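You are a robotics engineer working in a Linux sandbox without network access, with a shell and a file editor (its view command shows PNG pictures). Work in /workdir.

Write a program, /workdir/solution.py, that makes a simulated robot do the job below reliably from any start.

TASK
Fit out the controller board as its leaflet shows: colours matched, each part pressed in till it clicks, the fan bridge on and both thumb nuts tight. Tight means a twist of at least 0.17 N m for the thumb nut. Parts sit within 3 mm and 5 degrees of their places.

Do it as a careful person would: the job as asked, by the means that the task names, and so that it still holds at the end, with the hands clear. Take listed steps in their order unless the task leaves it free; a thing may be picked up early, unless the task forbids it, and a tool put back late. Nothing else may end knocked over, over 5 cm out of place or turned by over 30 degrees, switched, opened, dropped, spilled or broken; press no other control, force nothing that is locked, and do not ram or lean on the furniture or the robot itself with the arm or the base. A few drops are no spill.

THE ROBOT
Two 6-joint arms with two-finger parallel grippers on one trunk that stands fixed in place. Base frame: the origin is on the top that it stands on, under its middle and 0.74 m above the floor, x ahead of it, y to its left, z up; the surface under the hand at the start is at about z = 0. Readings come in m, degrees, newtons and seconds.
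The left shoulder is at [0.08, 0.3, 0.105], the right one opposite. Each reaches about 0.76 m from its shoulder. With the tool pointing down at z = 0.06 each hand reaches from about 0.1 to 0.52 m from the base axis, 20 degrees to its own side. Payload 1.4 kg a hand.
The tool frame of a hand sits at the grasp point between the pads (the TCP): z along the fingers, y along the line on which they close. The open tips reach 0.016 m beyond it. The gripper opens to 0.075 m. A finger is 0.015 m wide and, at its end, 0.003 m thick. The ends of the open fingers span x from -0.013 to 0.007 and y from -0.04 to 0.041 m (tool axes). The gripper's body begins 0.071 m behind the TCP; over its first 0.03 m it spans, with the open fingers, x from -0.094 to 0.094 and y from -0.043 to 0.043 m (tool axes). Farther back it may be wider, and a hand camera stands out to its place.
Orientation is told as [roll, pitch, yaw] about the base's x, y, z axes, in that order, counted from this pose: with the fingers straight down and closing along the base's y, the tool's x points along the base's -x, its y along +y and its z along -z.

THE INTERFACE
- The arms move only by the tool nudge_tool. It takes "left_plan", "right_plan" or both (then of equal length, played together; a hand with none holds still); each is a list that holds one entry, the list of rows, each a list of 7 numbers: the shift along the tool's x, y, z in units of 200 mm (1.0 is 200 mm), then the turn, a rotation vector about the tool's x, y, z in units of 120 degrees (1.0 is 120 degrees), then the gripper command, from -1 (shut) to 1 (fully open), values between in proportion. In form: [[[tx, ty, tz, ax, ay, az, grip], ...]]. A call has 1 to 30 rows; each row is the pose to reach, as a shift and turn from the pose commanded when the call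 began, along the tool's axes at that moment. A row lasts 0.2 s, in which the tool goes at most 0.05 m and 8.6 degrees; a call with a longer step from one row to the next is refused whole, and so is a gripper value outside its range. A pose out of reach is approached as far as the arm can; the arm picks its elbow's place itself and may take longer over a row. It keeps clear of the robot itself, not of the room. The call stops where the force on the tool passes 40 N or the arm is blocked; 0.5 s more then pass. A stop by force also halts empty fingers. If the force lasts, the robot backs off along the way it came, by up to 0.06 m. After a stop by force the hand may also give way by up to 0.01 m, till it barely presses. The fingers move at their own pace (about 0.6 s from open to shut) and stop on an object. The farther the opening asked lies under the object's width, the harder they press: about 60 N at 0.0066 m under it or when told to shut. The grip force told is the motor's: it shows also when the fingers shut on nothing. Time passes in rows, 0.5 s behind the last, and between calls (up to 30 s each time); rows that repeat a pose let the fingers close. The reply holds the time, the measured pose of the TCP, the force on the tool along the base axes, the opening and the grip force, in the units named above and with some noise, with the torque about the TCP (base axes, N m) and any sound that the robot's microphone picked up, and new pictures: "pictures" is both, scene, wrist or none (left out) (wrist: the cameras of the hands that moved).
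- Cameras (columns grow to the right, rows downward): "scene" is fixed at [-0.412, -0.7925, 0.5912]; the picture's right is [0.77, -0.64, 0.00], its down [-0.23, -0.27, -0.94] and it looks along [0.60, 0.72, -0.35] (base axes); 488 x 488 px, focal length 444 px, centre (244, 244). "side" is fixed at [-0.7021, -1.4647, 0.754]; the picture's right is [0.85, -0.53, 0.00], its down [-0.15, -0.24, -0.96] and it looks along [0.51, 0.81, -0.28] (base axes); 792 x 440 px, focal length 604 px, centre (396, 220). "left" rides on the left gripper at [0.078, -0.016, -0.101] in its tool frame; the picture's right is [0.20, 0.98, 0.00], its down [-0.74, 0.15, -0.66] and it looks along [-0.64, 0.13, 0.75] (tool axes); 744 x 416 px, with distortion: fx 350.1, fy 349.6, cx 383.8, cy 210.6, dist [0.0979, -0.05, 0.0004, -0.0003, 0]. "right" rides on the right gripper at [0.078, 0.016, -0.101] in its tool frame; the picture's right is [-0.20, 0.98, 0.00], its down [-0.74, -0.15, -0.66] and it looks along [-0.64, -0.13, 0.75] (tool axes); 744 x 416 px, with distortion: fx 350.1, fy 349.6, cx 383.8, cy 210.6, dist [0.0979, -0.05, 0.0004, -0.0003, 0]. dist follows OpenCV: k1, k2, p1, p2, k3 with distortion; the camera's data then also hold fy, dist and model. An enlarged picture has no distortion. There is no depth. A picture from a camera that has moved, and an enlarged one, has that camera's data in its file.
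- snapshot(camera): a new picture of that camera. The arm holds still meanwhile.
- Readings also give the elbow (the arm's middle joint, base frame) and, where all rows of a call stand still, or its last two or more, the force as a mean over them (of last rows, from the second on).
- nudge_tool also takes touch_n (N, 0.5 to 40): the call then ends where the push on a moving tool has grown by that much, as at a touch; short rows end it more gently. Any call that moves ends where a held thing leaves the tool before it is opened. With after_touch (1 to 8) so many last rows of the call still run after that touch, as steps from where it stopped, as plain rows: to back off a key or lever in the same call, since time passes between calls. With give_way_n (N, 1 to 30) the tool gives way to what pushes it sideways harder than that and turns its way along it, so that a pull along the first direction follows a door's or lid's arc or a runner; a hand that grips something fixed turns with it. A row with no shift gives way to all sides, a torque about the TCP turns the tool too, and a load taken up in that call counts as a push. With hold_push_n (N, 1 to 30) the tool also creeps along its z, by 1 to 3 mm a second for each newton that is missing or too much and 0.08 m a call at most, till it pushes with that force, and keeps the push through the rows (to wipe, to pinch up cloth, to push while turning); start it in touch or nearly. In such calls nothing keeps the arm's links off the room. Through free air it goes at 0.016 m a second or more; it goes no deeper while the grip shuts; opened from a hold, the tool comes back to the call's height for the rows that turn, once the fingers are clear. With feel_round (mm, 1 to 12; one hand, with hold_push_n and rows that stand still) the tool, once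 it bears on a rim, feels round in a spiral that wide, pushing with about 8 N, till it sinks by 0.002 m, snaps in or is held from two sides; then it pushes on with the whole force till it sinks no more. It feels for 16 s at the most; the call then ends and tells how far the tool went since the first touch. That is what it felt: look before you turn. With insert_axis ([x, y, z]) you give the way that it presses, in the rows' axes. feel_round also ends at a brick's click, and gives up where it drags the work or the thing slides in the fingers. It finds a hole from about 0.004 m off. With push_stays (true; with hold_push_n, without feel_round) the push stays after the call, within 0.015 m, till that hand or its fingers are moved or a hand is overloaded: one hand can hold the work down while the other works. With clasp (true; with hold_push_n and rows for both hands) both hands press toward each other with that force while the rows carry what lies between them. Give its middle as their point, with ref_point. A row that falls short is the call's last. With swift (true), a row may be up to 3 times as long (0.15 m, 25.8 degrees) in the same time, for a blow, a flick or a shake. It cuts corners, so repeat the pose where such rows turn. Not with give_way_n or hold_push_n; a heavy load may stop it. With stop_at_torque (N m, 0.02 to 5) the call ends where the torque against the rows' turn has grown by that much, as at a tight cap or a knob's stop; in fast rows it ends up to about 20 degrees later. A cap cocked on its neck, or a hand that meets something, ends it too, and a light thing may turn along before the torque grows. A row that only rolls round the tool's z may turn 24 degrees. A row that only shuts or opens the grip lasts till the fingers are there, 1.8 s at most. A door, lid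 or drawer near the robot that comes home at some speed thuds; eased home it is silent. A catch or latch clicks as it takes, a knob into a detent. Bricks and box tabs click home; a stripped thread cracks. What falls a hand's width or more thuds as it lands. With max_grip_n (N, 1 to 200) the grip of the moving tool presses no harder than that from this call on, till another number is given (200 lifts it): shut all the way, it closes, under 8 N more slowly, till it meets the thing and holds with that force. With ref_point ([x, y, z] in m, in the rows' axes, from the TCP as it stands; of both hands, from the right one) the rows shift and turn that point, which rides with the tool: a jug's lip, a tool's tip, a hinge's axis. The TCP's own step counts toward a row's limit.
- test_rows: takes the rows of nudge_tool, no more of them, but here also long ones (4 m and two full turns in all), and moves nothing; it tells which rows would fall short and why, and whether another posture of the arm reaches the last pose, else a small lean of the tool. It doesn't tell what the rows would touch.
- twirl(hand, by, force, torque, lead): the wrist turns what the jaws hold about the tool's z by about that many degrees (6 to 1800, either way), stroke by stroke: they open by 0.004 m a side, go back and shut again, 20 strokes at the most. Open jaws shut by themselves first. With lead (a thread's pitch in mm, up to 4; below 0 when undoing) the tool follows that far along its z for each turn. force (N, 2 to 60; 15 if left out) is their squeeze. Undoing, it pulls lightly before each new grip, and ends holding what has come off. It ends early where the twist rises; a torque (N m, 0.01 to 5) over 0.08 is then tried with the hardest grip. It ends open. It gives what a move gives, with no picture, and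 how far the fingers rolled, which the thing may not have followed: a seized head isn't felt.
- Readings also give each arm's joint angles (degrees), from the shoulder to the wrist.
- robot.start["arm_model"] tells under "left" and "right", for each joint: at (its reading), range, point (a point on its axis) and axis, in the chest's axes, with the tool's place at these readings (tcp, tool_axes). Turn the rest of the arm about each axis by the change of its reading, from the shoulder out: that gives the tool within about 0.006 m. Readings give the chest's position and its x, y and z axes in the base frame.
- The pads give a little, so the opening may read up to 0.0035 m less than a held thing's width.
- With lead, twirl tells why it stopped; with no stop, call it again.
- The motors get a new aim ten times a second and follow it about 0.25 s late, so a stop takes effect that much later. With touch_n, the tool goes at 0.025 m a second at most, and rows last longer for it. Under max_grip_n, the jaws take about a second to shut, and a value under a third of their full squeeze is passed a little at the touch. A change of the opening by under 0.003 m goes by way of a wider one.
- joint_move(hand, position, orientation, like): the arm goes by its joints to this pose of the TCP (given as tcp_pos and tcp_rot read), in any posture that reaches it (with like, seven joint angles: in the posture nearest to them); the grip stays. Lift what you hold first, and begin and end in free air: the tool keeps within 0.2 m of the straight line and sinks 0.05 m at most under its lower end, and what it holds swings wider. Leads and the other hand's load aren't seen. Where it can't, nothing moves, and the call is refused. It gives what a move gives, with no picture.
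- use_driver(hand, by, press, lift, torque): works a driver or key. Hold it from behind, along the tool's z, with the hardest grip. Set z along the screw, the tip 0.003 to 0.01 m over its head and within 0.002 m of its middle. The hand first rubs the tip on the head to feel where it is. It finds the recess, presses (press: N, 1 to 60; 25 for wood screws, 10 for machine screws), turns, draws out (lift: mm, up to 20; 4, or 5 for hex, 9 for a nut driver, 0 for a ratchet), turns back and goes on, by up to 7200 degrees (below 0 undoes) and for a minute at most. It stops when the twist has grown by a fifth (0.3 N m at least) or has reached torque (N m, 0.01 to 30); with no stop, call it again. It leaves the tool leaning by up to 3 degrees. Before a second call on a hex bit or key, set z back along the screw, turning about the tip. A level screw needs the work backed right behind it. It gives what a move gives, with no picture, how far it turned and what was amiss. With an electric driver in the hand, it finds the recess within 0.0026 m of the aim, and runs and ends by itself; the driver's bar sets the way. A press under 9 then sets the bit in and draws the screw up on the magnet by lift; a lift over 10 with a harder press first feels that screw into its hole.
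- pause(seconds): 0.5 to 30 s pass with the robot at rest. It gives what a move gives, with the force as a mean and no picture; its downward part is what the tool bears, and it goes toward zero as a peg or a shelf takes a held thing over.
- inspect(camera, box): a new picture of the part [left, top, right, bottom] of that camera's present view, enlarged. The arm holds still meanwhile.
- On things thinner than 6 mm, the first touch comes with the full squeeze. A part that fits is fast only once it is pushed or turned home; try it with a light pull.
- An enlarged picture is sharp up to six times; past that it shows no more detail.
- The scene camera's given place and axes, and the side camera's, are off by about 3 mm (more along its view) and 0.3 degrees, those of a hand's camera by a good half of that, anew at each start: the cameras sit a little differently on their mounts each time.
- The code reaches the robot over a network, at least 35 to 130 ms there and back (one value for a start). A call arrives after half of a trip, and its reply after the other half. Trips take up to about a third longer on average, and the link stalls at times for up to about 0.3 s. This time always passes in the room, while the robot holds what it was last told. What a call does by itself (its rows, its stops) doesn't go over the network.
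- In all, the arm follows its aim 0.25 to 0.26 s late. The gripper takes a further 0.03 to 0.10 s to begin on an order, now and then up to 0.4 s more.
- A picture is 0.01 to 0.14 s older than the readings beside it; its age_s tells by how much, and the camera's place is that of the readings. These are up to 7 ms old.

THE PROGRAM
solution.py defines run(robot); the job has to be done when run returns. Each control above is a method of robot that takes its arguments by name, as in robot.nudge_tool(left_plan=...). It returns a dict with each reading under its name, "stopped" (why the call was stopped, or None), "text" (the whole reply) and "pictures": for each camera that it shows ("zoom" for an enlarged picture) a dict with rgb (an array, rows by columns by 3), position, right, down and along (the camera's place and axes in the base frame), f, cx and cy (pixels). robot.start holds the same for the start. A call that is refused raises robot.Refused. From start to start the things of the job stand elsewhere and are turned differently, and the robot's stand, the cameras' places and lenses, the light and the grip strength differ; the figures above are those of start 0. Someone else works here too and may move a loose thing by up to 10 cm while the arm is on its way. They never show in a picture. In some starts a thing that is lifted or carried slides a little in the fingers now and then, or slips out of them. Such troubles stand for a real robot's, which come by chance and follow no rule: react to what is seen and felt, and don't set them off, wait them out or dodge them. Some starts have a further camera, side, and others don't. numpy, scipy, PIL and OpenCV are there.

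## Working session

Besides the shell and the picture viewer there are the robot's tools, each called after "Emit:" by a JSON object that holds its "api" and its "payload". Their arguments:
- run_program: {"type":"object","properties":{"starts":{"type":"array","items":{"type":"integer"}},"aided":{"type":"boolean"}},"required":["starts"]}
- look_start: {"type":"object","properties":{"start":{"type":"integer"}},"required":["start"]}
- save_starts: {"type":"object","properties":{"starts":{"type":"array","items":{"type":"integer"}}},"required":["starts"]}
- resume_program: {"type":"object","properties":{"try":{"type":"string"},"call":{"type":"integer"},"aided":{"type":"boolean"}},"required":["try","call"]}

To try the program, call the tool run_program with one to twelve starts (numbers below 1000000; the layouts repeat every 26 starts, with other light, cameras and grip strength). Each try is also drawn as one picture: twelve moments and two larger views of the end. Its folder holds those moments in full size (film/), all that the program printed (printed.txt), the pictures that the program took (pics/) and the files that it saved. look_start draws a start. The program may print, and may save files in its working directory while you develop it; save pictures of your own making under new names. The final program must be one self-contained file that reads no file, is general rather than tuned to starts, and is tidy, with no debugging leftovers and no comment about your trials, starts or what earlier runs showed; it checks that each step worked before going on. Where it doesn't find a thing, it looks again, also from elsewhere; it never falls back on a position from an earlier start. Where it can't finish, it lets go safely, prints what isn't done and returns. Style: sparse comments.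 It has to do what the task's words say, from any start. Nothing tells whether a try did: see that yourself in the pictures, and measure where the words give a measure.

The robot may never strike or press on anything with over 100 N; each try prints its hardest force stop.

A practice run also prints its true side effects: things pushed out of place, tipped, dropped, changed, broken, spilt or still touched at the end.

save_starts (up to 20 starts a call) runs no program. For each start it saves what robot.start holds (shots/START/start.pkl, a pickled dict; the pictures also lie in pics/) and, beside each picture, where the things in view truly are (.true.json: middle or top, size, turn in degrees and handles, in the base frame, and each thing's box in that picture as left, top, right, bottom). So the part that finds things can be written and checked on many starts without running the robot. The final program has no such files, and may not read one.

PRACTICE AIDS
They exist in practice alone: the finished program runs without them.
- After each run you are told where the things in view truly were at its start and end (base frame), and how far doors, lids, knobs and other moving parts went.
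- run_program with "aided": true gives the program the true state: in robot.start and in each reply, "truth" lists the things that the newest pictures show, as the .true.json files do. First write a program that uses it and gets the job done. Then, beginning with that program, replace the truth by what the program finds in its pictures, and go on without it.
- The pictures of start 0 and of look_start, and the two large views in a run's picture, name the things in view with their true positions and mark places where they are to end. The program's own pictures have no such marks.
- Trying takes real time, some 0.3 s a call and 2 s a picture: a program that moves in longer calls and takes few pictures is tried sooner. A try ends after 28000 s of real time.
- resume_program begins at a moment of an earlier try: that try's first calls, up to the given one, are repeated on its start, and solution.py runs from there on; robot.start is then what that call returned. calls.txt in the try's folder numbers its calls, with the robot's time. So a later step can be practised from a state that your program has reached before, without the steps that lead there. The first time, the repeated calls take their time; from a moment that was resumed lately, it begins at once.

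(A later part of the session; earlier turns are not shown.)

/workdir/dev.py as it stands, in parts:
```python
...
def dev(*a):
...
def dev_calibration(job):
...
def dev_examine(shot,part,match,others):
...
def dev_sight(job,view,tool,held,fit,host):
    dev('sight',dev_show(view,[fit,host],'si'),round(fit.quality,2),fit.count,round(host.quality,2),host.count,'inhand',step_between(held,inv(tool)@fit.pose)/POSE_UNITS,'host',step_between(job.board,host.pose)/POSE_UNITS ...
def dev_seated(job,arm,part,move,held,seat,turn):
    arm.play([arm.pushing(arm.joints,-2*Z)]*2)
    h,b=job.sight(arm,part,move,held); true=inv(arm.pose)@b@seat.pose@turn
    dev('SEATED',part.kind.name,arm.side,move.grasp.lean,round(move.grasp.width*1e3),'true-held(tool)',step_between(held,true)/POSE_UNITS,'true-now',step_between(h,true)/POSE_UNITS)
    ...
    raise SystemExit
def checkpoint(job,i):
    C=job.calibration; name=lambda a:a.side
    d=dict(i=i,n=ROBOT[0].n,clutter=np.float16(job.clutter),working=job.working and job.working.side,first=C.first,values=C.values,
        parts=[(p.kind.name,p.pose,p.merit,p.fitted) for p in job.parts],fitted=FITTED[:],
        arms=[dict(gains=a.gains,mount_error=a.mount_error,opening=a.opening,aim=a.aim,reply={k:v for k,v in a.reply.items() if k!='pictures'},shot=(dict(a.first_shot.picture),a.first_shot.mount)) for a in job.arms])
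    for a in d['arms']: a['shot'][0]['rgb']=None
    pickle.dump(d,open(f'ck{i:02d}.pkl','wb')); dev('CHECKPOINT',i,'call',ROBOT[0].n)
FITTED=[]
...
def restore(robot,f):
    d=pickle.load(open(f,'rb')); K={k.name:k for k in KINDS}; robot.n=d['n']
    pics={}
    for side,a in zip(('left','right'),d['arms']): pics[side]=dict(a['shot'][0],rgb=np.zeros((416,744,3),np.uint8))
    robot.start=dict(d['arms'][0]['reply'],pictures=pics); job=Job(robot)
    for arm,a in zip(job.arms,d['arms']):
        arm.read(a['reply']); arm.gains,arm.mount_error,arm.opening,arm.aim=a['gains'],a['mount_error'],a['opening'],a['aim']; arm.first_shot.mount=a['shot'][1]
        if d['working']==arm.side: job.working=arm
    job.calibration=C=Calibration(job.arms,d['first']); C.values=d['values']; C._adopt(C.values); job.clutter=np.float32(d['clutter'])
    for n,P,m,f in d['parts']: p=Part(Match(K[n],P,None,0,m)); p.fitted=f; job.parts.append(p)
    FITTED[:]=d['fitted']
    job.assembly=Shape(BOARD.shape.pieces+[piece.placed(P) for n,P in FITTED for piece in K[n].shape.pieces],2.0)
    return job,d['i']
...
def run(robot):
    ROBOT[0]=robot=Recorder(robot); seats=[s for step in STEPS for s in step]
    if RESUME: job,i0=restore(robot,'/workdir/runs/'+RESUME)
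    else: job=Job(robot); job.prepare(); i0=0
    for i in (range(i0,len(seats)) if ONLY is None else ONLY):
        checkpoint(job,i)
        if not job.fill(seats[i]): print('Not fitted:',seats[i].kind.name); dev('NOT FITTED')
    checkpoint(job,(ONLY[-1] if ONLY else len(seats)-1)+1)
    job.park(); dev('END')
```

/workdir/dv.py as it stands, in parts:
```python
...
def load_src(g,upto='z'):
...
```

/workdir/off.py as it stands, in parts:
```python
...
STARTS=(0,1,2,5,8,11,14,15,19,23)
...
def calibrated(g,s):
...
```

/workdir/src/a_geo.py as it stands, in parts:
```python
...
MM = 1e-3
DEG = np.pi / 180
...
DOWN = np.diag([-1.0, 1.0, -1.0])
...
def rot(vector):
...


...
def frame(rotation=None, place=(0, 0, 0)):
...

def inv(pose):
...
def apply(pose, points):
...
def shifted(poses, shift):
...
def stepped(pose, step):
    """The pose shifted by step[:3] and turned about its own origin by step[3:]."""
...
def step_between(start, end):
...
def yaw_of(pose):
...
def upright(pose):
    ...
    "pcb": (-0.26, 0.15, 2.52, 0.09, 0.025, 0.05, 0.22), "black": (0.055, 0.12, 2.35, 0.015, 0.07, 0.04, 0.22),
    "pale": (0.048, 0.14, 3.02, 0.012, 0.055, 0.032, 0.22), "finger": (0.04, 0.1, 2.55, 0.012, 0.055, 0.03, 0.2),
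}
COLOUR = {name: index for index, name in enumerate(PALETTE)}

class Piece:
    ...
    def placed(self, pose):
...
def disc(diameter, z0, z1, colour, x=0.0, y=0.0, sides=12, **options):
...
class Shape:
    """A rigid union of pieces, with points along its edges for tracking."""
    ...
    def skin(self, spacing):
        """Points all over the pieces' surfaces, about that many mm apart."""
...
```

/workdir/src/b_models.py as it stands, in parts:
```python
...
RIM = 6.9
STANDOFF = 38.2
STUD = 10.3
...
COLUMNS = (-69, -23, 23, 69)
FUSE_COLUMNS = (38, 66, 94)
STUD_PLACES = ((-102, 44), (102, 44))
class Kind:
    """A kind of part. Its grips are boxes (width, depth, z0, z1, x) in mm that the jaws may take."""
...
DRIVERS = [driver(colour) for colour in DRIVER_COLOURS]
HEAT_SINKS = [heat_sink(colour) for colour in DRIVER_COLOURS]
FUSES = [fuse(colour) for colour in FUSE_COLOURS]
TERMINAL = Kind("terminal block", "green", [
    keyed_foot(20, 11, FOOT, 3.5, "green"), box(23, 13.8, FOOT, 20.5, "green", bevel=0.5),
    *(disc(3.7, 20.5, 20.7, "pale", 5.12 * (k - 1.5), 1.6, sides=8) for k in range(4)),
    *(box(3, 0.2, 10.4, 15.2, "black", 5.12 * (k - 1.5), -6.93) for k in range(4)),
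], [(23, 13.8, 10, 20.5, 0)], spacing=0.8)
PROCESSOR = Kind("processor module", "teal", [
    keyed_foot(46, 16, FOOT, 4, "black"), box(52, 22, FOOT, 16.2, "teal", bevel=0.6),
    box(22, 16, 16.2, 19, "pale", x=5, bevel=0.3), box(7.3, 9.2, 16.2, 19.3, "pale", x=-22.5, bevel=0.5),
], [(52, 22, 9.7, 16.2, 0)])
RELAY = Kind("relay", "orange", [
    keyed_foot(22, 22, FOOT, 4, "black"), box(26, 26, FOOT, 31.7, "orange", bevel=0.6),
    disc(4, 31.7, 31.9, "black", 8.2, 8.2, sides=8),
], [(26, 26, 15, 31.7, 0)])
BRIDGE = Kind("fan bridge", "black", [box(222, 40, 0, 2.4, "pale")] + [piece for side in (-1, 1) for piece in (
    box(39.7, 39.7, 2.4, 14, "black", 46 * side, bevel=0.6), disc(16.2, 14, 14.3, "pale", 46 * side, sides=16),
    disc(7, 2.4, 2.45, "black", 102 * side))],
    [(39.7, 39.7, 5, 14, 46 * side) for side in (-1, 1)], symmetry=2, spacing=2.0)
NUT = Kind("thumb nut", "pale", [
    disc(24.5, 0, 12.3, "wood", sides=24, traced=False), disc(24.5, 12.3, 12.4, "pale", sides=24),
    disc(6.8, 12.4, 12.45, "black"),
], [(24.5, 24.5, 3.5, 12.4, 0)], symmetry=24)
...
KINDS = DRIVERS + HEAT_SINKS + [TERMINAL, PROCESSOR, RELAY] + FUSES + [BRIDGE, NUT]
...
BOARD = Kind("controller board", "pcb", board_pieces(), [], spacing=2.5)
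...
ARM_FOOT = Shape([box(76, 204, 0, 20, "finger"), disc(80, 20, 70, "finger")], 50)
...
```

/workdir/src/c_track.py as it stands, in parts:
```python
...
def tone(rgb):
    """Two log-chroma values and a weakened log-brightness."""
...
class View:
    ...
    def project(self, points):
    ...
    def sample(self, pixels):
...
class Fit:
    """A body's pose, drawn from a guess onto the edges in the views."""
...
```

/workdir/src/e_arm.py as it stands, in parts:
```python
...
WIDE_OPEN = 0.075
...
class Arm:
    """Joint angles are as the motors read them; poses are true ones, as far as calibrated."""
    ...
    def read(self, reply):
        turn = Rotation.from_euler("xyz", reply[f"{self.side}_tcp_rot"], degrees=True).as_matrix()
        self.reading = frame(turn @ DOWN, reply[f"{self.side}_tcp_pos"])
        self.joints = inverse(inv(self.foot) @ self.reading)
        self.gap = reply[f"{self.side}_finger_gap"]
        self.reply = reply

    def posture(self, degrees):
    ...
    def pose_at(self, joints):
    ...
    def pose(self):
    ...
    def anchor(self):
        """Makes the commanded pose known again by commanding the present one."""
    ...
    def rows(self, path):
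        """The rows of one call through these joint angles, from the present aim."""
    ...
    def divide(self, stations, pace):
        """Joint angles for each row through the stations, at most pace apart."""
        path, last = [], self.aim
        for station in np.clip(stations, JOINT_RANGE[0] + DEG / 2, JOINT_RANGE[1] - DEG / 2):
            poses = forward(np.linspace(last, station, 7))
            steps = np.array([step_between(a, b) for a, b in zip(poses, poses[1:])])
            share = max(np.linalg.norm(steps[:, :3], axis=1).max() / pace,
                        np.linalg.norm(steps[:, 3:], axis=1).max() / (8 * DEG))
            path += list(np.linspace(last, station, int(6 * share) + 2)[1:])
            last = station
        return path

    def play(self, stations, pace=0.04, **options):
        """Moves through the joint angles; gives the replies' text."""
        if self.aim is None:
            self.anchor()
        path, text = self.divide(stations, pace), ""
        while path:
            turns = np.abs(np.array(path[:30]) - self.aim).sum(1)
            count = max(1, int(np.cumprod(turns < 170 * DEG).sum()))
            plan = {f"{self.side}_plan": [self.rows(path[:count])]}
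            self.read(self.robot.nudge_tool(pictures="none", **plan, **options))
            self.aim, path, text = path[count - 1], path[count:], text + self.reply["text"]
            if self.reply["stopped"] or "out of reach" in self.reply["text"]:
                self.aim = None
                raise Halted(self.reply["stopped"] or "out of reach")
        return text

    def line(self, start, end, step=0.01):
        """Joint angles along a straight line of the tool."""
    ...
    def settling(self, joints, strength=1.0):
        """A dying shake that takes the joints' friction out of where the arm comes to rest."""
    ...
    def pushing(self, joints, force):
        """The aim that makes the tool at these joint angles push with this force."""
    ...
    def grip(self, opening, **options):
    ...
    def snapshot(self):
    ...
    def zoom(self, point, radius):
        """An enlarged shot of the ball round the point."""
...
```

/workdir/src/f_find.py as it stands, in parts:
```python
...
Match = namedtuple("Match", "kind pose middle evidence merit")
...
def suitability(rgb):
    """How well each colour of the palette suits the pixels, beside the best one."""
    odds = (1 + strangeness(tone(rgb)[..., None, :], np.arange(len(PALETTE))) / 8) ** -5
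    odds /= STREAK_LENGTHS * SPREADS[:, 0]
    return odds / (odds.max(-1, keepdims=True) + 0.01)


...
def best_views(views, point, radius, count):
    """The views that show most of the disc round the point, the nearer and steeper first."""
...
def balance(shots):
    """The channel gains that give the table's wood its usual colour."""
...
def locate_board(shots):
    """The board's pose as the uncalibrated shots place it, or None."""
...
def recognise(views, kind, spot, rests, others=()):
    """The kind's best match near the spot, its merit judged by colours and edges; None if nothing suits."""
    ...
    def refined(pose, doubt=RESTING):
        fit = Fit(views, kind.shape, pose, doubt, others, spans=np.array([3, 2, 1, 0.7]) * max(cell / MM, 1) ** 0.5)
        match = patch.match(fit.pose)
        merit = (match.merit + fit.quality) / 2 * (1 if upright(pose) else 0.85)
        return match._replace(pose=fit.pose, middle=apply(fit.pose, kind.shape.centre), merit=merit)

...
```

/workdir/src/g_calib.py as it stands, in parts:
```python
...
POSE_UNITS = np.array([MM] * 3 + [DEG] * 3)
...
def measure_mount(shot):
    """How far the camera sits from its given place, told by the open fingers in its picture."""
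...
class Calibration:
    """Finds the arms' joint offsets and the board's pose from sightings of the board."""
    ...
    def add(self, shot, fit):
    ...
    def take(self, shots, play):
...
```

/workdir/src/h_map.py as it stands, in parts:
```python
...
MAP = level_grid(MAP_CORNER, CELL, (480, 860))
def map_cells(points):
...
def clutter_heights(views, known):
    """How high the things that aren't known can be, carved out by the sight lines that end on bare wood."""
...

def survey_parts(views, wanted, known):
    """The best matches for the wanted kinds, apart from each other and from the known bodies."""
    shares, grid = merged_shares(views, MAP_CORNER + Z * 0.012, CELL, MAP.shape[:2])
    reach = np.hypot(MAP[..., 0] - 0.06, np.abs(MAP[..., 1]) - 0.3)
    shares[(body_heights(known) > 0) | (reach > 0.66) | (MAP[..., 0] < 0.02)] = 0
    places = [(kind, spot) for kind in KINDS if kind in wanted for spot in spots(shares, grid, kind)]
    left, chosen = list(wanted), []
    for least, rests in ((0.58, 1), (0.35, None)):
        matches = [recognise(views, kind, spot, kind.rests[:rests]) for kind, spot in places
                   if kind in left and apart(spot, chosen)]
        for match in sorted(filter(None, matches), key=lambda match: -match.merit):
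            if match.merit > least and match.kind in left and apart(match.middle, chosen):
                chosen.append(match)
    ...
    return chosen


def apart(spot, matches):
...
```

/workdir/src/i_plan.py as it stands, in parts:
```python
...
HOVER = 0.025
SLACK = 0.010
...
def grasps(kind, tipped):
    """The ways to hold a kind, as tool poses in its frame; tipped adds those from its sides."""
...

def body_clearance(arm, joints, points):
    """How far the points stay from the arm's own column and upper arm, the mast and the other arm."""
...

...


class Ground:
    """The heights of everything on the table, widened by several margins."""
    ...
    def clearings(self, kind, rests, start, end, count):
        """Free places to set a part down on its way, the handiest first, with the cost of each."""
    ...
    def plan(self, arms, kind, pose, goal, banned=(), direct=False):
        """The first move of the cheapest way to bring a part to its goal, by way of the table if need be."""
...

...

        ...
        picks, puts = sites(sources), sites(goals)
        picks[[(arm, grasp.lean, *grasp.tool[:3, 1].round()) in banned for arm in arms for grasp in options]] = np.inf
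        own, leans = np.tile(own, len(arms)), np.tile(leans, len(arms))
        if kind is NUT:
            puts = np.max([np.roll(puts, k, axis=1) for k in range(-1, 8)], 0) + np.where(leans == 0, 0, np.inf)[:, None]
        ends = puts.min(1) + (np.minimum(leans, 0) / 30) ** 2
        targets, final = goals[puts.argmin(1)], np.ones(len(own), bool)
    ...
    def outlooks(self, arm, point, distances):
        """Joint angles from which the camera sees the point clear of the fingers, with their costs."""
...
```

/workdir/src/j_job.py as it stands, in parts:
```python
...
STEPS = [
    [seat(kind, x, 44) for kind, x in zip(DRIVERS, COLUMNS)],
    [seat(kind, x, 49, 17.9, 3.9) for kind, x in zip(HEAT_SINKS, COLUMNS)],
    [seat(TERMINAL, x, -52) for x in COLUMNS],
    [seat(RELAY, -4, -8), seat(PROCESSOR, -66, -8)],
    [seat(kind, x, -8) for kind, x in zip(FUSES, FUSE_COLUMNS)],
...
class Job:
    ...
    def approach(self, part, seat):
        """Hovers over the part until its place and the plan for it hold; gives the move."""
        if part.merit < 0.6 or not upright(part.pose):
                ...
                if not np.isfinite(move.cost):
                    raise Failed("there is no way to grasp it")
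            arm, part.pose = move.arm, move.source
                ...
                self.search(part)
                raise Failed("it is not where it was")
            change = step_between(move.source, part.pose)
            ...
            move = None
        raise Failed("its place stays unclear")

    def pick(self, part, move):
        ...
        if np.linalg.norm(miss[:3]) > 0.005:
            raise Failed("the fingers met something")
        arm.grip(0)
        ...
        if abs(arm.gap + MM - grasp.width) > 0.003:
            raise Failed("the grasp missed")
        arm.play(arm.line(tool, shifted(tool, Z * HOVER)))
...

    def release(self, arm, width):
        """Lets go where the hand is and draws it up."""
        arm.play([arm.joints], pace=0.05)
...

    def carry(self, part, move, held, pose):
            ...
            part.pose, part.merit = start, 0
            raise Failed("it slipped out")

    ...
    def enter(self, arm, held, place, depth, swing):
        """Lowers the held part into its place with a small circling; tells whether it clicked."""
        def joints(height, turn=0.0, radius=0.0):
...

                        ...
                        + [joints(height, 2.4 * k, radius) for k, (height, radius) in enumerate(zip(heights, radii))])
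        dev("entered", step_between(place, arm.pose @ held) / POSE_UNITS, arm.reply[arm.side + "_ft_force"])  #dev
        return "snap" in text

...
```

```bash
cd /workdir
git init -q . 2>/dev/null; printf 'runs\nshots\nv\nstart0\n__pycache__\n' > .gitignore; git add -A >/dev/null 2>&1; git -c user.name=a -c user.email=a@b commit -qm "before rewrite"; rm src/j_job.py
cat > src/j_look.py <<'E'


# ---------------------------------------------------------------- keeping track of the bench

PARKED = (-40, -10, 90, 85, 90, 0)
SURVEY = ([(turn, 0, 90, 85, 130, -100) for turn in (-20, 15, 50, 80)]
          + [(turn, 0, 90, 85, 50, 100) for turn in (30, 0, -30, -60)])
NARROW = 0.004
Seat = namedtuple("Seat", "kind pose depth needs")


def seat_at(kind, x, y, z=0.0, depth=RIM, needs=None):
    return Seat(kind, frame(place=np.array([x, y, z]) * MM), depth * MM, needs)


SEATS = [
    *(seat_at(kind, x, 44) for kind, x in zip(DRIVERS, COLUMNS)),
    *(seat_at(kind, x, 49, 17.9, 3.9, below) for kind, x, below in zip(HEAT_SINKS, COLUMNS, DRIVERS)),
    *(seat_at(TERMINAL, x, -52) for x in COLUMNS),
    seat_at(RELAY, -4, -8), seat_at(PROCESSOR, -66, -8),
    *(seat_at(kind, x, -8) for kind, x in zip(FUSES, FUSE_COLUMNS)),
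    seat_at(BRIDGE, 0, 44, STANDOFF, STUD),
    *(seat_at(NUT, x, y, STANDOFF + STUD - 2.3, 2.3, BRIDGE) for x, y in STUD_PLACES),
]


class Failed(Exception):
    """A step did not work out."""


class Part:
    """A loose part, with the grasps that have failed on it where it lies."""

    def __init__(self, match):
        self.kind, self.pose, self.merit = match.kind, match.pose, match.merit
        self.banned = set()

    @property
    def middle(self):
        return apply(self.pose, self.kind.shape.centre)


class Bench:
    """Knows where the board, the parts and everything else stand, and moves the arms among them."""

    def __init__(self, robot):
        self.arms = [Arm(robot, side) for side in ("left", "right")]
        self.parts, self.fitted, self.assembly = [], [], BOARD.shape
        self.clutter = np.zeros(MAP.shape[:2], np.float32)
        self.calibration = self.working = None

    @property
    def board(self):
        return self.calibration.board

    def bodies(self, without=None):
        return ([(self.assembly, self.board)] + [(ARM_FOOT, arm.foot) for arm in self.arms]
                + [(part.kind.shape, part.pose) for part in self.parts if part is not without])

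    def ground(self, without=None):
        return Ground(self.clutter, self.bodies(without))

    def mark_fitted(self, part, pose):
        """Counts the part as one with the board, at this pose in the board's frame."""
        self.parts.remove(part)
        self.fitted.append(part.kind)
        self.assembly = Shape(self.assembly.pieces + [piece.placed(pose) for piece in part.kind.shape.pieces], 2.0)

    def travel(self, arm, joints, hold=None, settle=True):
        """Moves over everything to these joint angles, after parking the other arm."""
        if self.working not in (None, arm):
            self.park()
        self.working = arm
        load = apply(hold.pose, hold.part.kind.shape.skin(6)) if hold else np.zeros((0, 3))
        route = self.ground(hold and hold.part).route(arm, arm.joints, joints, max(arm.gap, arm.opening), load)
        try:
            arm.play(route + (arm.settling(joints) if settle else [joints]), pace=0.04 if hold else 0.048)
        except Halted:
            if not hold or hold.kept():
                passed = route[:np.abs(np.array(route) - arm.joints).max(1).argmin()]
                with contextlib.suppress(Halted):
                    arm.play(passed[:-5:-1])
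            raise

    def park(self):
        if self.working:
            self.travel(self.working, self.working.posture(PARKED), settle=False)
            self.working = None

    def sweep(self):
        """Pictures of the whole table from high above."""
        self.park()
        shots = []
        for arm in self.arms:
            arm.opening = NARROW
            for posture in SURVEY:
                with contextlib.suppress(Halted):
                    arm.play([arm.posture(posture)] * 2, pace=0.048)
                    shots.append(arm.snapshot())
            arm.play([arm.posture(PARKED)], pace=0.048)
        return shots

    def look_at_board(self, arm, count):
        """Pictures of the board from postures as unlike each other as can be."""
        options, _ = self.ground().outlooks(arm, self.board[:3, 3], (0.13, 0.2, 0.3))
        options = options[arm.pose_at(options)[:, 2, 3] > 0.12]
        chosen, shots = [arm.posture(posture) for posture in SURVEY], []
        for _ in range(count if len(options) else 0):
            unlikeness = np.linalg.norm((options[:, None] - chosen) * [1, 2, 2, 1, 1, 0.5], axis=2).min(1)
            chosen.append(options[unlikeness.argmax()])
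        for joints in sorted(chosen[len(SURVEY):], key=lambda joints: joints[5]):
            with contextlib.suppress(Halted):
                self.travel(arm, joints, settle=False)
                shots.append(arm.snapshot())
        return shots

    def take_stock(self, shots):
        """Finds the loose parts and whatever else stands on the table."""
        views = [shot.view() for shot in shots]
        wanted = [seat.kind for seat in SEATS]
        for kind in self.fitted:
            wanted.remove(kind)
        self.parts = []
        self.parts += map(Part, survey_parts(views, wanted, self.bodies()))
        self.clutter = clutter_heights(views, self.bodies())
        dev("stock", [(p.kind.name, round(float(p.merit), 2), round(float(p.pose[2, 2]), 2)) for p in self.parts if p.merit < .6 or p.pose[2, 2] < .999], len(self.parts))  #dev

    def prepare(self):
        """Finds the board, calibrates the arms on it and takes stock."""
        for arm in self.arms:
            arm.play([np.r_[arm.joints[0], arm.posture(PARKED)[1:5], arm.joints[5]]])
        for _ in range(2):
            shots = self.sweep()
            for arm in self.arms:
                arm.gains = balance([shot for shot in shots if shot.arm is arm])
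                arm.mount_error += measure_mount(arm.first_shot)
            board = locate_board(shots)
            if board is not None:
                break
        else:
            raise Failed("the board was not found")
        self.calibration = Calibration(self.arms, board)
        self.calibration.take(shots, 0.04)
        self.clutter = clutter_heights([shot.view() for shot in shots], self.bodies())
        closer = [shot for arm in self.arms for shot in self.look_at_board(arm, 5)]
        self.calibration.take(closer, 0.04)
        self.calibration.take(shots + closer, 0.015)
        dev_calibration(self)  #dev
        self.take_stock(shots + closer)

    def examine(self, arm, part):
        """Places the part anew by an enlarged picture; tells whether it was there."""
        shape = part.kind.shape
        shot = arm.snapshot() if part.kind is BRIDGE else arm.zoom(part.middle, shape.radius + 0.012)
        others = shot.gripper() + self.bodies(part)
        match = recognise([shot.view()], part.kind, part.middle, part.kind.rests[:1], others)
        if not match or match.merit < 0.8 or not upright(part.pose):
            match = recognise([shot.view()], part.kind, part.middle, part.kind.rests, others)
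        dev_examine(shot, part, match, others)  #dev
        if not match or match.merit < 0.5:
            return False
        part.pose = min(match.pose @ part.kind.turns, key=lambda pose: np.linalg.norm(step_between(part.pose, pose)[3:]))
        part.merit = match.merit
        return True

    def overlook(self, point, distance, skip=0):
        """Brings a camera over the point, from another side for each one skipped; gives its arm."""
        ground = self.ground()
        options = [(cost + 0.3 * np.abs(joints - arm.joints).max() + 0.5 * (arm is not self.working), arm, joints)
                   for arm in self.arms for joints, cost in zip(*ground.outlooks(arm, point, [distance]))]
        for _ in range(skip + 1):
            if not options:
                raise Failed("there is no way to look at it")
            _, arm, joints = min(options, key=lambda option: option[0])
            options = [option for option in options if option[1] is not arm or np.abs(option[2] - joints).max() > 50 * DEG]
        arm.opening = NARROW
        self.travel(arm, joints, settle=False)
        return arm

    def search(self, part):
        """Looks round the place where a part was last; gives it up if it isn't there."""
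        shots = []
        for skip in range(3):
            with contextlib.suppress(Failed, Halted):
                shots.append(self.overlook(part.middle * [1, 1, 0], 0.19, skip).snapshot())
                for match in survey_parts([shot.view() for shot in shots], [part.kind], self.bodies(part)):
                    dev("found again", match.middle / MM, match.merit, match.pose[2, 2])  #dev
                    if match.merit > 0.55 - 0.05 * skip:
                        part.pose, part.merit, part.banned = match.pose, min(match.merit, 0.59), set()
                        return
        self.parts.remove(part)
E
cat > src/k_job.py <<'E'


# ---------------------------------------------------------------- fitting the parts

HELD = (0.0015, 0.0005, 0.0012, 0.01, 0.04, 0.015)
SLID = (0.004, 0.0005, 0.004, 0.01, 0.2, 0.015)
SPANS = (4, 3, 2, 1, 0.6)
TIGHT = 0.3


class Hold:
    """A part in a hand, with its pose in the tool's frame."""

    def __init__(self, arm, part, width, pose):
        self.arm, self.part, self.width, self.pose = arm, part, width, pose

    @property
    def place(self):
        return self.arm.pose @ self.pose

    def kept(self):
        return self.arm.gap > self.width - 0.005

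    def joints_for(self, place):
        return self.arm.joints_for(place @ inv(self.pose))


class Job(Bench):
    def __init__(self, robot):
        super().__init__(robot)
        self.hold = None

    def approach(self, part, seat):
        """Hovers over the part until its place and the plan for it hold; gives the move."""
        present = part.merit > 0.6 and upright(part.pose) or self.examine(self.overlook(part.middle, 0.08), part)
        for _ in range(4):
            if not present:
                self.search(part)
                raise Failed("it is not where it was")
            move = self.ground(part).plan(self.arms, part.kind, part.pose, self.board @ seat.pose, part.banned)
            dev("plan", part.kind.name, move.arm.side, "lean", move.grasp.lean, "w", move.grasp.width, "final", move.final, "cost", round(move.cost, 1))  #dev
            if not np.isfinite(move.cost):
                part.merit = 0
                raise Failed("there is no way to grasp it")
            arm, part.pose = move.arm, move.source
            arm.opening = move.grasp.width + SLACK
            with self.trying(part, move):
                self.travel(arm, arm.joints_for(shifted(part.pose @ move.grasp.tool, Z * HOVER)))
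            present = self.examine(arm, part)
            change = step_between(move.source, part.pose)
            near = np.linalg.norm(change[:3]) < 0.006 and np.linalg.norm(change[3:]) < 12 * DEG
            if present and near and self.ground(part).costs(arm, part.pose @ move.grasp.tool, arm.opening) < move.cost + 3:
                return move
        raise Failed("its place stays unclear")

    @contextlib.contextmanager
    def trying(self, part, move):
        """Rules a grasp out if it goes wrong."""
        try:
            yield
        except (Failed, Halted):
            part.banned.add(grasp_key(move.arm, move.grasp))
            raise

    def pick(self, part, move):
        arm, grasp = move.arm, move.grasp
        tool = part.pose @ grasp.tool
        above = arm.joints_for(shifted(tool, Z * HOVER))
        with self.trying(part, move):
            arm.play([above] + arm.line(arm.pose_at(above), shifted(tool, Z * 0.003)) + arm.settling(arm.joints_for(tool), 0.7))
            miss = step_between(tool, arm.pose)  #dev
            if np.linalg.norm(arm.pose[:3, 3] - tool[:3, 3]) > 0.005:
                raise Failed("the fingers met something")
            arm.grip(0)
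            dev("picked", miss / POSE_UNITS, "gap", arm.gap, "w", grasp.width)  #dev
            if abs(arm.gap + MM - grasp.width) > 0.003:
                raise Failed("the grasp missed")
        shift = (arm.pose[:3, 3] - tool[:3, 3]) @ tool[:3, :3] * [1, 0, 1]
        self.hold = Hold(arm, part, grasp.width, shifted(inv(grasp.tool), -shift))
        arm.play(arm.line(tool, shifted(tool, Z * HOVER)))

    def release(self):
        """Lets go where the hand is and draws it up."""
        arm, self.hold = self.working, None
        if arm.opening == 0:
            arm.play([arm.joints], pace=0.05)
            arm.grip(min(arm.gap + 0.008, WIDE_OPEN), max_grip_n=200)
        arm.play(arm.line(arm.pose, shifted(arm.pose, Z * HOVER)))

    def carry(self, place):
        hold = self.hold
        self.travel(hold.arm, hold.joints_for(place), hold)
        if not hold.kept():
            raise Failed("it slipped out")

    def sight(self):
        """Corrects the held part's pose by a picture; gives the board's pose as that picture shows it."""
        hold = self.hold
        arm, kind = hold.arm, hold.part.kind
        middle = apply(hold.place, kind.shape.centre * [1, 1, 0.5])
        shot = arm.snapshot() if kind is BRIDGE else arm.zoom(middle, kind.shape.radius + 0.016)
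        view, tool, gripper = shot.view(), shot.tool(), shot.gripper(hold.width)

        def fitted(guess, doubt):
            return Fit([view], kind.shape, tool @ guess, doubt, gripper + self.bodies(hold.part), SPANS, tool[:3, :3])

        fit = fitted(hold.pose, HELD)
        if fit.quality < 0.6:
            slides = [frame(rot(Y * turn * DEG), np.array([x, 0, z + 10]) * MM) @ frame(place=-10 * MM * Z) @ hold.pose
                      for turn in (-14, 0, 14) for x in (-5, 0, 5) for z in (0, 5)]
            rival = max((fitted(guess, SLID) for guess in slides), key=lambda fit: fit.quality * fit.count ** 0.5)
            dev("  rival", round(fit.quality, 2), round(rival.quality, 2))  #dev
            fit = rival if rival.quality > fit.quality + 0.12 else fit
        host = Fit([view], self.assembly, self.board, (0.003, 0.003, 0.0015, 0.004, 0.004, 0.01),
                   gripper + [(kind.shape, fit.pose)], SPANS)
        dev_sight(self, view, tool, hold.pose, fit, host)  #dev
        hold.pose = inv(tool) @ fit.pose
        return host.pose if host.count > 40 else self.board

    def set_down(self, place):
        hold = self.hold
        self.carry(shifted(place, Z * 0.008))
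        self.sight()
        joints = hold.joints_for(place)
        hold.arm.play(hold.arm.settling(joints, 0.5) + [hold.arm.pushing(joints, -2 * Z)] * 2)
        hold.part.pose, hold.part.banned = place, set()
        self.release()

    def put_back(self):
        """Sets the held part down on the nearest clear spot."""
        hold = self.hold
        ground, kind = self.ground(hold.part), hold.part.kind
        places, detours = ground.clearings(kind, kind.rests, hold.place, hold.place, 1500)
        costs = ground.costs(hold.arm, places @ inv(hold.pose), hold.width + SLACK) + detours + 2 * (1 - places[:, 2, 2])
        self.set_down(places[costs.argmin()] if np.isfinite(costs).any() else hold.part.pose)

    def enter(self, place, depth, attempt):
        """Lowers the held part into its place with a small circling; tells whether it clicked."""
        hold = self.hold
        swing = (1.5 + 0.6 * attempt) * MM
        twist = 0.7 * MM * attempt / max(hold.part.kind.shape.radius, 0.04)
        heights = np.r_[np.linspace(depth + 1.5 * MM, depth - 2.5 * MM, 12), np.linspace(depth - 3.5 * MM, -2 * MM, 4)]
        shares = np.r_[np.ones(12), np.linspace(1, 0, 4)]
        steps = [np.array([share * swing * np.cos(2.4 * k), share * swing * np.sin(2.4 * k), height, 0, 0, share * twist * np.sin(k)])
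                 for k, (height, share) in enumerate(zip(heights, shares))]
        text = hold.arm.play(hold.arm.settling(hold.joints_for(shifted(place, Z * (depth + 2.5 * MM))))[:-1]
                             + [hold.joints_for(stepped(place, step)) for step in steps])
        dev("entered", step_between(place, hold.place) / POSE_UNITS, hold.arm.reply[hold.arm.side + "_ft_force"], "snap" in text)  #dev
        return "snap" in text

    def press(self, place, depth):
        """Pushes the held part down, harder and harder while it is in its socket; tells whether it clicked."""
        arm = self.hold.arm
        joints = arm.joints
        for force in (9, 19, 25, 32):
            text = arm.play([arm.pushing(joints, -Z * force)] * 2)
            dev("  press", force, step_between(place, self.hold.place)[:3] / MM, arm.reply[arm.side + "_ft_force"], [l for l in text.split("\n") if "heard" in l])  #dev
            if "snap" in text:
                return True
            if force > 15 and self.hold.place[2, 3] - place[2, 3] > depth - 3 * MM + 1.5 * MM:
                break
        return False

    def lies_home(self, seat, turn, tolerance):
        """Tells by a picture whether the held part is down all over."""
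        arm = self.hold.arm
        arm.play([arm.pushing(arm.joints, -2 * Z)] * 2)
        place, corners = self.sight() @ seat.pose @ turn, seat.kind.shape.corners
        dev("  home", step_between(place, self.hold.place) / POSE_UNITS)  #dev
        return (apply(self.hold.place, corners) - apply(place, corners))[:, 2].max() < tolerance

    def roll(self, tool, middle):
        """Joint angles along the free clockwise roll of the tool round the upright line through the middle."""
        hold = self.hold
        turns = np.array([frame(rot(Z * turn * DEG)) for turn in range(240, -241, -8)])
        tools = shifted(turns @ shifted(tool, -middle), middle)
        free = np.flatnonzero(self.ground(hold.part).costs(hold.arm, tools, hold.width + SLACK, 0.002) < 6)
        if not len(free):
            raise Failed("there is no room to turn it")
        runs = np.split(free, np.flatnonzero(np.diff(free) > 1) + 1)
        return list(hold.arm.joints_for(tools[min(runs, key=lambda run: np.abs(run - 30).min())]))

    def catch_thread(self):
        """Gives the held nut its first turn under a light push; tells by a light pull whether it holds."""
        arm = self.hold.arm
        arm.play([arm.pushing(arm.joints, -4 * Z)] * 2)
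        stroke = [arm.joints] + [joints for joints in self.roll(arm.pose, self.hold.place[:3, 3]) if joints[5] > arm.joints[5]]
        arm.play([arm.pushing(joints, -3 * Z) for joints in stroke[:16]])
        low, joints = arm.pose[2, 3], arm.joints
        arm.play([arm.pushing(joints, 5.5 * Z)] * 3)
        dev("  pull", len(stroke), (arm.pose[2, 3] - low) / MM)  #dev
        caught = arm.pose[2, 3] - low < 0.0033
        if caught:
            arm.play([joints])
        return caught

    def tighten(self):
        """Runs the nut down stroke by stroke, then twists it until the wrist feels it tight."""
        arm, width = self.hold.arm, self.hold.width
        middle = np.r_[self.hold.place[:2, 3], self.board[2, 3] + (STANDOFF + 2.4 + 6.5 + 16) * MM]
        tool = frame(rot(Z * (yaw_of(arm.pose) + np.pi)) @ DOWN, middle) @ frame(place=0.002 * X)
        stroke, idle, snug = self.roll(tool, middle), [0.1], False
        for _ in range(400 // max(len(stroke) - 1, 4)):
            arm.play([arm.joints])
            arm.grip(width + 0.008)
            arm.play([joints for joints in stroke[:0:-1] if joints[5] < arm.joints[5]] + stroke[:1] * 2)
            arm.grip(0, max_grip_n=200 if snug else 25)
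            if not self.hold.kept():
                raise Failed("the nut is gone")
            if snug:
                for joints in stroke[1:8]:
                    arm.play([joints] * 3)
                    dev("  twist", arm.twist, np.median(idle))  #dev
                    if arm.twist > np.median(idle) + TIGHT:
                        return
            try:
                arm.play(stroke[8:] if snug else stroke, stop_at_torque=0.2)
                idle.append(arm.twist)
                snug = False
            except Halted:
                snug = True
            dev("  stroke", len(stroke), snug, arm.twist, (arm.pose[:3, 3] - middle) / MM)  #dev
        raise Failed("the nut does not get tight")

    def insert(self, seat, target):
        hold, turn = self.hold, inv(self.board @ seat.pose) @ target
        for attempt in range(4):
            self.carry(shifted(target, Z * (seat.depth + 0.005)))
            place = self.sight() @ seat.pose @ turn
            clicked = self.enter(place, seat.depth, attempt)
            if seat.kind is NUT:
                done = self.catch_thread()
            elif seat.kind is BRIDGE:
                done = self.lies_home(seat, turn, 0.003)
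            else:
                done = clicked or self.press(place, seat.depth) or self.lies_home(seat, turn, 0.0005)
            if not hold.kept():
                raise Failed("it slipped out")
            if done:
                dev_seated(self, seat, turn)  #dev
                break
            hold.arm.play(hold.arm.line(hold.arm.pose, shifted(hold.arm.pose, Z * (seat.depth + 0.004))))
        else:
            raise Failed("it does not go in")
        try:
            if seat.kind is NUT:
                self.tighten()
        finally:
            self.mark_fitted(hold.part, seat.pose @ turn)
            self.release()

    def recover(self):
        """Leaves the hand empty and clear, and finds a part that fell."""
        hold = self.hold
        for _ in range(2):
            if self.hold and self.hold.kept():
                with contextlib.suppress(Failed, Halted):
                    self.put_back()
        lost = self.hold and self.hold.part
        if lost:
            lost.pose, lost.merit = hold.place, 0
        if self.working and (lost or self.working.pose[2, 3] < 0.07):
            with contextlib.suppress(Halted):
                self.release()
        if lost:
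            self.search(lost)

    def fill(self, seat):
        """Gets a part into the seat; gives None, or why that did not work."""
        count, sweeps, trouble = len(self.fitted), 0, "it was not found"
        for _ in range(10):
            loose = [part for part in self.parts if part.kind is seat.kind]
            try:
                if loose:
                    part = min(loose, key=lambda part: (len(part.banned), part.middle @ self.board[:3, 0]))
                    move = self.approach(part, seat)
                    self.pick(part, move)
                    if move.final:
                        return self.insert(seat, move.target)
                    self.set_down(move.target)
                elif sweeps < 2:
                    sweeps += 1
                    self.take_stock(self.sweep())
            except (Failed, Halted) as error:
                dev("TROUBLE", seat.kind.name, repr(error))  #dev
                trouble = str(error)
                self.recover()
                if len(self.fitted) > count:
                    break
        return trouble


def run(robot):
    job = Job(robot)
    try:
        job.prepare()
    except (Failed, Halted) as error:
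        print(f"Nothing is fitted: {error}.")
        return
    for seat in SEATS:
        trouble = job.fill(seat) if seat.needs in (None, *job.fitted) else f"the {seat.needs.name} is missing"
        if trouble:
            print(f"Not done: {seat.kind.name} ({trouble}).")
    job.park()
E
python - <<'E'
p='/workdir/src/i_plan.py'; s=open(p).read()
s=s.replace('''            puts = np.max([np.roll(puts, k, axis=1) for k in range(-1, 8)], 0) + np.where(leans == 0, 0, np.inf)[:, None]
''','''            room = np.cumprod([np.roll(puts, k, axis=1) < 6 for k in range(1, 13)], 0).sum(0)
            puts += 6 / (room + 0.5) + np.where(leans == 0, 0, np.inf)[:, None]
''')
s=s.replace("picks[[(arm, grasp.lean, *grasp.tool[:3, 1].round()) in banned for","picks[[grasp_key(arm, grasp) in banned for")
s=s.replace('''def body_clearance(''','''def grasp_key(arm, grasp):
    return arm, grasp.lean, *grasp.tool[:3, 1].round()


def body_clearance(''')
open(p,'w').write(s)
p='/workdir/src/e_arm.py'; s=open(p).read()
s=s.replace('''        self.reply = reply
''','''        self.twist = reply[f"{self.side}_wrist_torque"][2]
        self.reply = reply
''')
s=s.replace('''        if self.aim is None:
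            self.anchor()
        path, text''','''        if self.aim is None:
            self.anchor()
        path, text''')
s=s.replace("for station in np.clip(stations, JOINT","for station in np.clip(np.reshape(stations, (-1, 6)), JOINT")
open(p,'w').write(s)
p='/workdir/dev.py'; s=open(p).read()
a=s.index("def dev_seated"); b=s.index("def checkpoint")
s=s[:a]+'''def dev_seated(job,seat,turn):
    hold=job.hold; arm=hold.arm
    if seat.kind in (BRIDGE,NUT): return
    held=hold.pose; arm.play([arm.pushing(arm.joints,-2*Z)]*2)
    b=job.sight(); true=inv(arm.pose)@b@seat.pose@turn
    dev('SEATED',seat.kind.name,arm.side,round(hold.width*1e3),'true-held(tool)',step_between(held,true)/POSE_UNITS,'true-now',step_between(hold.pose,true)/POSE_UNITS)
'''+s[b:]
s=s.replace("(p.kind.name,p.pose,p.merit,p.fitted) for p in job.parts","(p.kind.name,p.pose,p.merit,False) for p in job.parts")
s=s.replace("for n,P,m,f in d['parts']: p=Part(Match(K[n],P,None,0,m)); p.fitted=f; job.parts.append(p)","job.parts=[Part(Match(K[n],P,None,0,m)) for n,P,m,f in d['parts'] if not f]; job.fitted=[K[n] for n,P in d['fitted']]")
s=s.replace("seats=[s for step in STEPS for s in step]","seats=SEATS")
s=s.replace("if not job.fill(seats[i]): print('Not fitted:',seats[i].kind.name); dev('NOT FITTED')","why=job.fill(seats[i]) if seats[i].needs in (None,*job.fitted) else 'needs'\n        if why: print('Not done:',seats[i].kind.name,why); dev('NOT FITTED',why)")
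open(p,'w').write(s)
E
cat > t10.py <<'E'
from off import *
load_src(globals(),'h')
INV=pickle.load(open('v/inv13.pkl','rb')); T=[]; TB=[]; rows=[]
for s in STARTS:
    arms,shots,B=calibrated(globals(),s); V=[sh.view() for sh in shots]; row=[]
    for n,P in INV[s][0]:
        if n=='thumb nut':
            pts=apply(P,np.array([[7*np.cos(a),7*np.sin(a),12.4] for a in range(6)])*MM)
            vs=best_views(V,P[:3,3],.01,3)
            for v in vs: T.append(tone(v.sample(v.project(pts)[None])).mean((0,1)))
            c=vs[0].project(P[:3,3]).astype(int); row.append(cv2.resize(np.pad(vs[0].image,((40,40),(40,40),(0,0)))[c[1]:c[1]+80,c[0]:c[0]+80].clip(0,255).astype(np.uint8)[...,::-1],(160,160)))
    rows.append(np.vstack(row))
T=np.array(T); print(T.mean(0),T.std(0),np.percentile(T[:,2],[0,10,50,90,100]))
cv2.imwrite('v/a.png',np.hstack(rows))
E
python t10.py
```

```text
[0.05 0.14 3.1 ] [0.01 0.03 0.1 ] [2.93 3.02 3.07 3.28 3.44]bash: git: command not found
```

View /workdir/v/a.png

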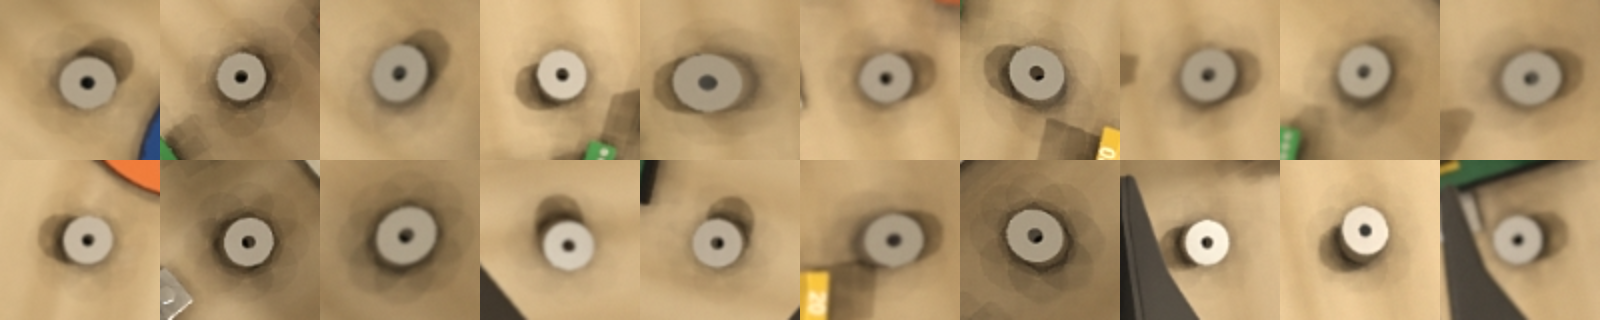

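```bash
cd /workdir; python - <<'E'
p='/workdir/src/a_geo.py'; s=open(p).read()
s=s.replace('''"finger": (0.04, 0.1, 2.55, 0.012, 0.055, 0.03, 0.2),
''','''"finger": (0.04, 0.1, 2.55, 0.012, 0.055, 0.03, 0.2),
    "steel": (0.048, 0.14, 2.92, 0.012, 0.055, 0.03, 0.45),
''')
open(p,'w').write(s)
p='/workdir/src/f_find.py'; s=open(p).read()
s=s.replace("return odds / (odds.max(-1, keepdims=True) + 0.01)","return np.minimum(odds / (odds[..., :COLOUR[\"steel\"]].max(-1, keepdims=True) + 0.01), 1)")
open(p,'w').write(s)
p='/workdir/src/b_models.py'; s=open(p).read()
s=s.replace('''NUT = Kind("thumb nut", "pale", [
    disc(24.5, 0, 12.3, "wood", sides=24, traced=False), disc(24.5, 12.3, 12.4, "pale", sides=24),
    disc(6.8, 12.4, 12.45, "black"),''','''NUT = Kind("thumb nut", "steel", [
    disc(24.5, 0, 12.3, "wood", sides=24, traced=False), disc(24.2, 12.3, 12.4, "steel", sides=24),
    disc(6.8, 12.4, 12.45, "black", traced=False),''')
open(p,'w').write(s)
E
cat > t11.py <<'E'
from off import *
load_src(globals(),'h')
INV=pickle.load(open('v/inv13.pkl','rb')); rows=[]
for s in STARTS:
    arms,shots,B=calibrated(globals(),s); V=[sh.view() for sh in shots]; t=time.time()
    known=[(BOARD.shape,B)]+[(ARM_FOOT,a.foot) for a in arms]; N=[P for n,P in INV[s][0] if n=='thumb nut']
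    U=survey_parts(V,[NUT]*5,known); row=[]
    print(s,round(time.time()-t),[(round(float(u.merit),2),int(any(np.linalg.norm(u.middle[:2]-P[:2,3])<.005 for P in N))) for u in U])
    for u in (U[2:]+U[:1]*3)[:2]:
        v=best_views(V,u.middle,.01,3)[0]; c=v.project(u.middle).astype(int); row.append(cv2.resize(np.pad(v.image,((40,40),(40,40),(0,0)))[c[1]:c[1]+80,c[0]:c[0]+80].clip(0,255).astype(np.uint8)[...,::-1],(160,160)))
    rows.append(np.vstack(row))
cv2.imwrite('v/a.png',np.hstack(rows))
E
python t11.py
```

```text
0 8 [(0.96, 1), (0.74, 1), (0.62, 0), (0.5, 0), (0.48, 0)]
1 7 [(1.02, 1), (1.0, 1), (0.49, 0), (0.49, 0), (0.44, 0)]
2 7 [(1.02, 1), (0.94, 1), (0.69, 0), (0.61, 0), (0.5, 0)]
5 7 [(0.97, 1), (0.93, 1), (0.64, 0), (0.49, 0), (0.45, 0)]
8 7 [(0.86, 1), (0.74, 1), (0.52, 0), (0.47, 0), (0.46, 0)]
11 8 [(1.0, 1), (0.82, 1), (0.55, 0), (0.52, 0), (0.48, 0)]
14 6 [(1.0, 1), (0.92, 1), (0.53, 0), (0.5, 0), (0.47, 0)]
15 8 [(1.02, 1), (0.94, 1), (0.58, 0), (0.59, 0), (0.56, 0)]
19 9 [(1.01, 1), (0.95, 1), (0.71, 0), (0.52, 0), (0.47, 0)]
23 8 [(1.0, 1), (0.89, 1), (0.63, 0), (0.48, 0), (0.47, 0)]
```

View /workdir/v/a.png

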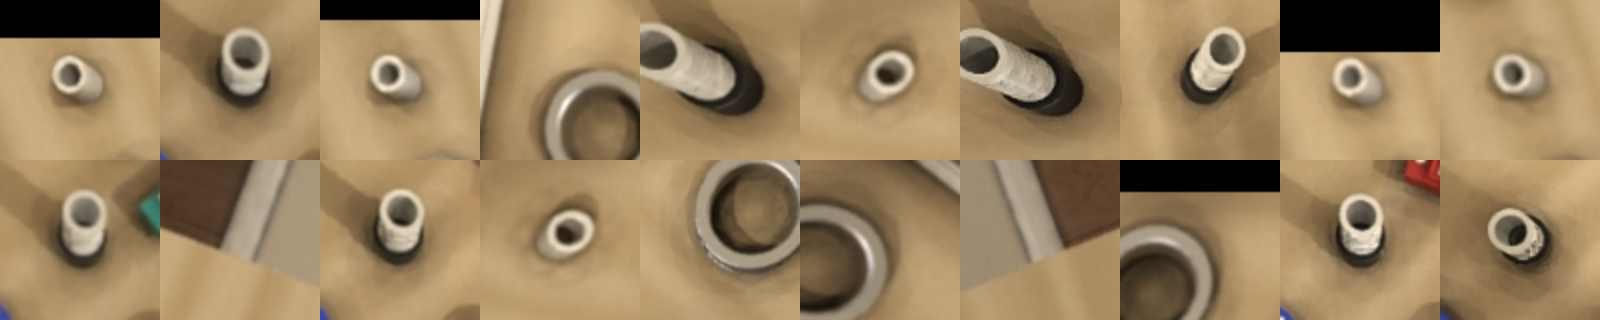

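```bash
cd /workdir; python - <<'E'
p='/workdir/src/f_find.py'; s=open(p).read()
s=s.replace("merit = (match.merit + fit.quality) / 2 * (1 if upright(pose) else 0.85)","merit = (match.merit + fit.quality) / 2 * (1 if upright(pose) else 0.85) * (0.8 if kind is NUT else 1)")
open(p,'w').write(s)
p='/workdir/src/h_map.py'; s=open(p).read()
s=s.replace('''def survey_parts(views, wanted, known):
    """The best matches for the wanted kinds, apart from each other and from the known bodies."""''','''def survey_parts(views, wanted, known, refuted=()):
    """The best matches for the wanted kinds, apart from each other, known bodies and places refuted twice."""''')
s=s.replace('''            if match.merit > least and match.kind in left and apart(match.middle, chosen):''','''            doubts = sum(kind is match.kind and not apart(place, [match]) for kind, place in refuted)
            if match.merit > least and match.kind in left and apart(match.middle, chosen) and doubts < 2:''')
open(p,'w').write(s)
p='/workdir/src/j_look.py'; s=open(p).read()
s=s.replace("self.parts, self.fitted, self.assembly = [], [], BOARD.shape","self.parts, self.fitted, self.refuted, self.assembly = [], [], [], BOARD.shape")
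s=s.replace("survey_parts(views, wanted, self.bodies())","survey_parts(views, wanted, self.bodies(), self.refuted)").replace("[part.kind], self.bodies(part)):","[part.kind], self.bodies(part), self.refuted):")
s=s.replace('''        if not match or match.merit < 0.5:
''','''        if not match or match.merit < 0.5:
            self.refuted.append((part.kind, part.middle))
''')
open(p,'w').write(s)
E
cat > t12.py <<'E'
from off import *
import sys
load_src(globals(),'j'); dev=print
INV=pickle.load(open('v/inv13.pkl','rb')); K={k.name:k for k in KINDS}; ims=[]
for s in map(int,sys.argv[1:]):
    arms,shots,B=calibrated(globals(),s); U,clutter=INV[s]; U=[[K[n],P] for n,P in U]; done=[]
    for S in SEATS:
        k=S.kind; c=[u for u in U if u[0] is k and not any(u is d for d in done)]
        if not c: continue
        u=min(c,key=lambda u:u[1][:3,3]@B[:3,0]); G=Ground(clutter,[(BOARD.shape,B)]+[(ARM_FOOT,a.foot) for a in arms]+[(v[0].shape,v[1]) for v in U if v is not u])
        t=time.time(); m=G.plan(arms,k,u[1],B@S.pose)
        if m.cost>4:
            O=grasps(k,not upright(u[1])); T=np.array([g.tool for g in O]); W=np.array([g.width for g in O])
            pk=[G.costs(a,(u[1]@k.turns)@T[:,None],W[:,None]+SLACK).min() for a in arms]; pt=[G.costs(a,(B@S.pose@k.turns)@T[:,None],W[:,None]+SLACK).min() for a in arms]
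            print(s,k.name,u[1][:3,3].round(3).tolist(),round(u[1][2,2],2),'cost',round(m.cost,1),m.final,m.arm.side,m.grasp.lean,'pick',np.round(pk,1),'put',np.round(pt,1),round(time.time()-t))
            x,y=map_cells(u[1][:3,3]); h=np.pad(np.dstack([G.sure[0],np.maximum(G.sure[0],clutter),G.sure[0]]),((60,60),(60,60),(0,0)))[x:x+120,y:y+120][::-1,::-1]
            im=cv2.resize(np.uint8(np.clip(h*5000,0,255)),(300,300),interpolation=0); cv2.circle(im,(150,150),8,(0,0,255)); cv2.putText(im,f'{s} {k.name}',(5,15),0,.5,(0,255,255)); ims.append(im)
        done.append(u); u[1]=B@S.pose
ims+=[0*ims[0]]*(-len(ims)%6)
cv2.imwrite('v/a.png',np.vstack([np.hstack(ims[i:i+6]) for i in range(0,len(ims),6)]))
E
python t12.py 0 1 2 5 8 11 14 15 19 23
```

```text
0 red fuse [0.311, -0.252, 0.005] 0.0 cost inf True left -180 pick [inf 0.2] put [0.1 0. ] 10
1 terminal block [0.136, -0.271, 0.001] 1.0 cost 12.9 True right 20 pick [ inf 12.3] put [0. 0.] 8
1 terminal block [0.139, -0.353, 0.001] 1.0 cost 11.9 True right 0 pick [ inf 11.8] put [0.1 0. ] 8
5 purple heat sink [0.146, 0.258, -0.0] 1.0 cost 9.9 True left 0 pick [8.2 inf] put [0. 0.] 8
5 terminal block [0.559, -0.162, 0.021] -1.0 cost inf True left -180 pick [inf 1.4] put [0. 0.] 8
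8 purple driver module [0.105, 0.389, -0.0] 1.0 cost 18.8 True left 20 pick [16.1  inf] put [ 0. inf] 7
8 red heat sink [0.162, 0.326, -0.0] 1.0 cost 4.1 True left 10 pick [1.6 inf] put [ 0. inf] 0
11 thumb nut [0.533, -0.208, -0.0] 1.0 cost 4.9 True right 0 pick [inf  0.] put [0.1 0. ] 0
14 purple driver module [0.119, 0.378, 0.0] 1.0 cost 11.5 True left 0 pick [6.5 inf] put [0. 1.] 7
14 red heat sink [0.118, 0.312, -0.0] 1.0 cost inf True left -40 pick [inf inf] put [ 0. inf] 7
14 terminal block [0.494, 0.046, 0.021] -1.0 cost inf True left -180 pick [0.1 0.2] put [0.  0.6] 6
15 terminal block [0.394, -0.084, 0.021] -1.0 cost inf True left -180 pick [0.1 0. ] put [0. 0.] 8
19 terminal block [0.124, -0.352, -0.0] 1.0 cost inf False left -40 pick [inf inf] put [0.1 0. ] 7
```

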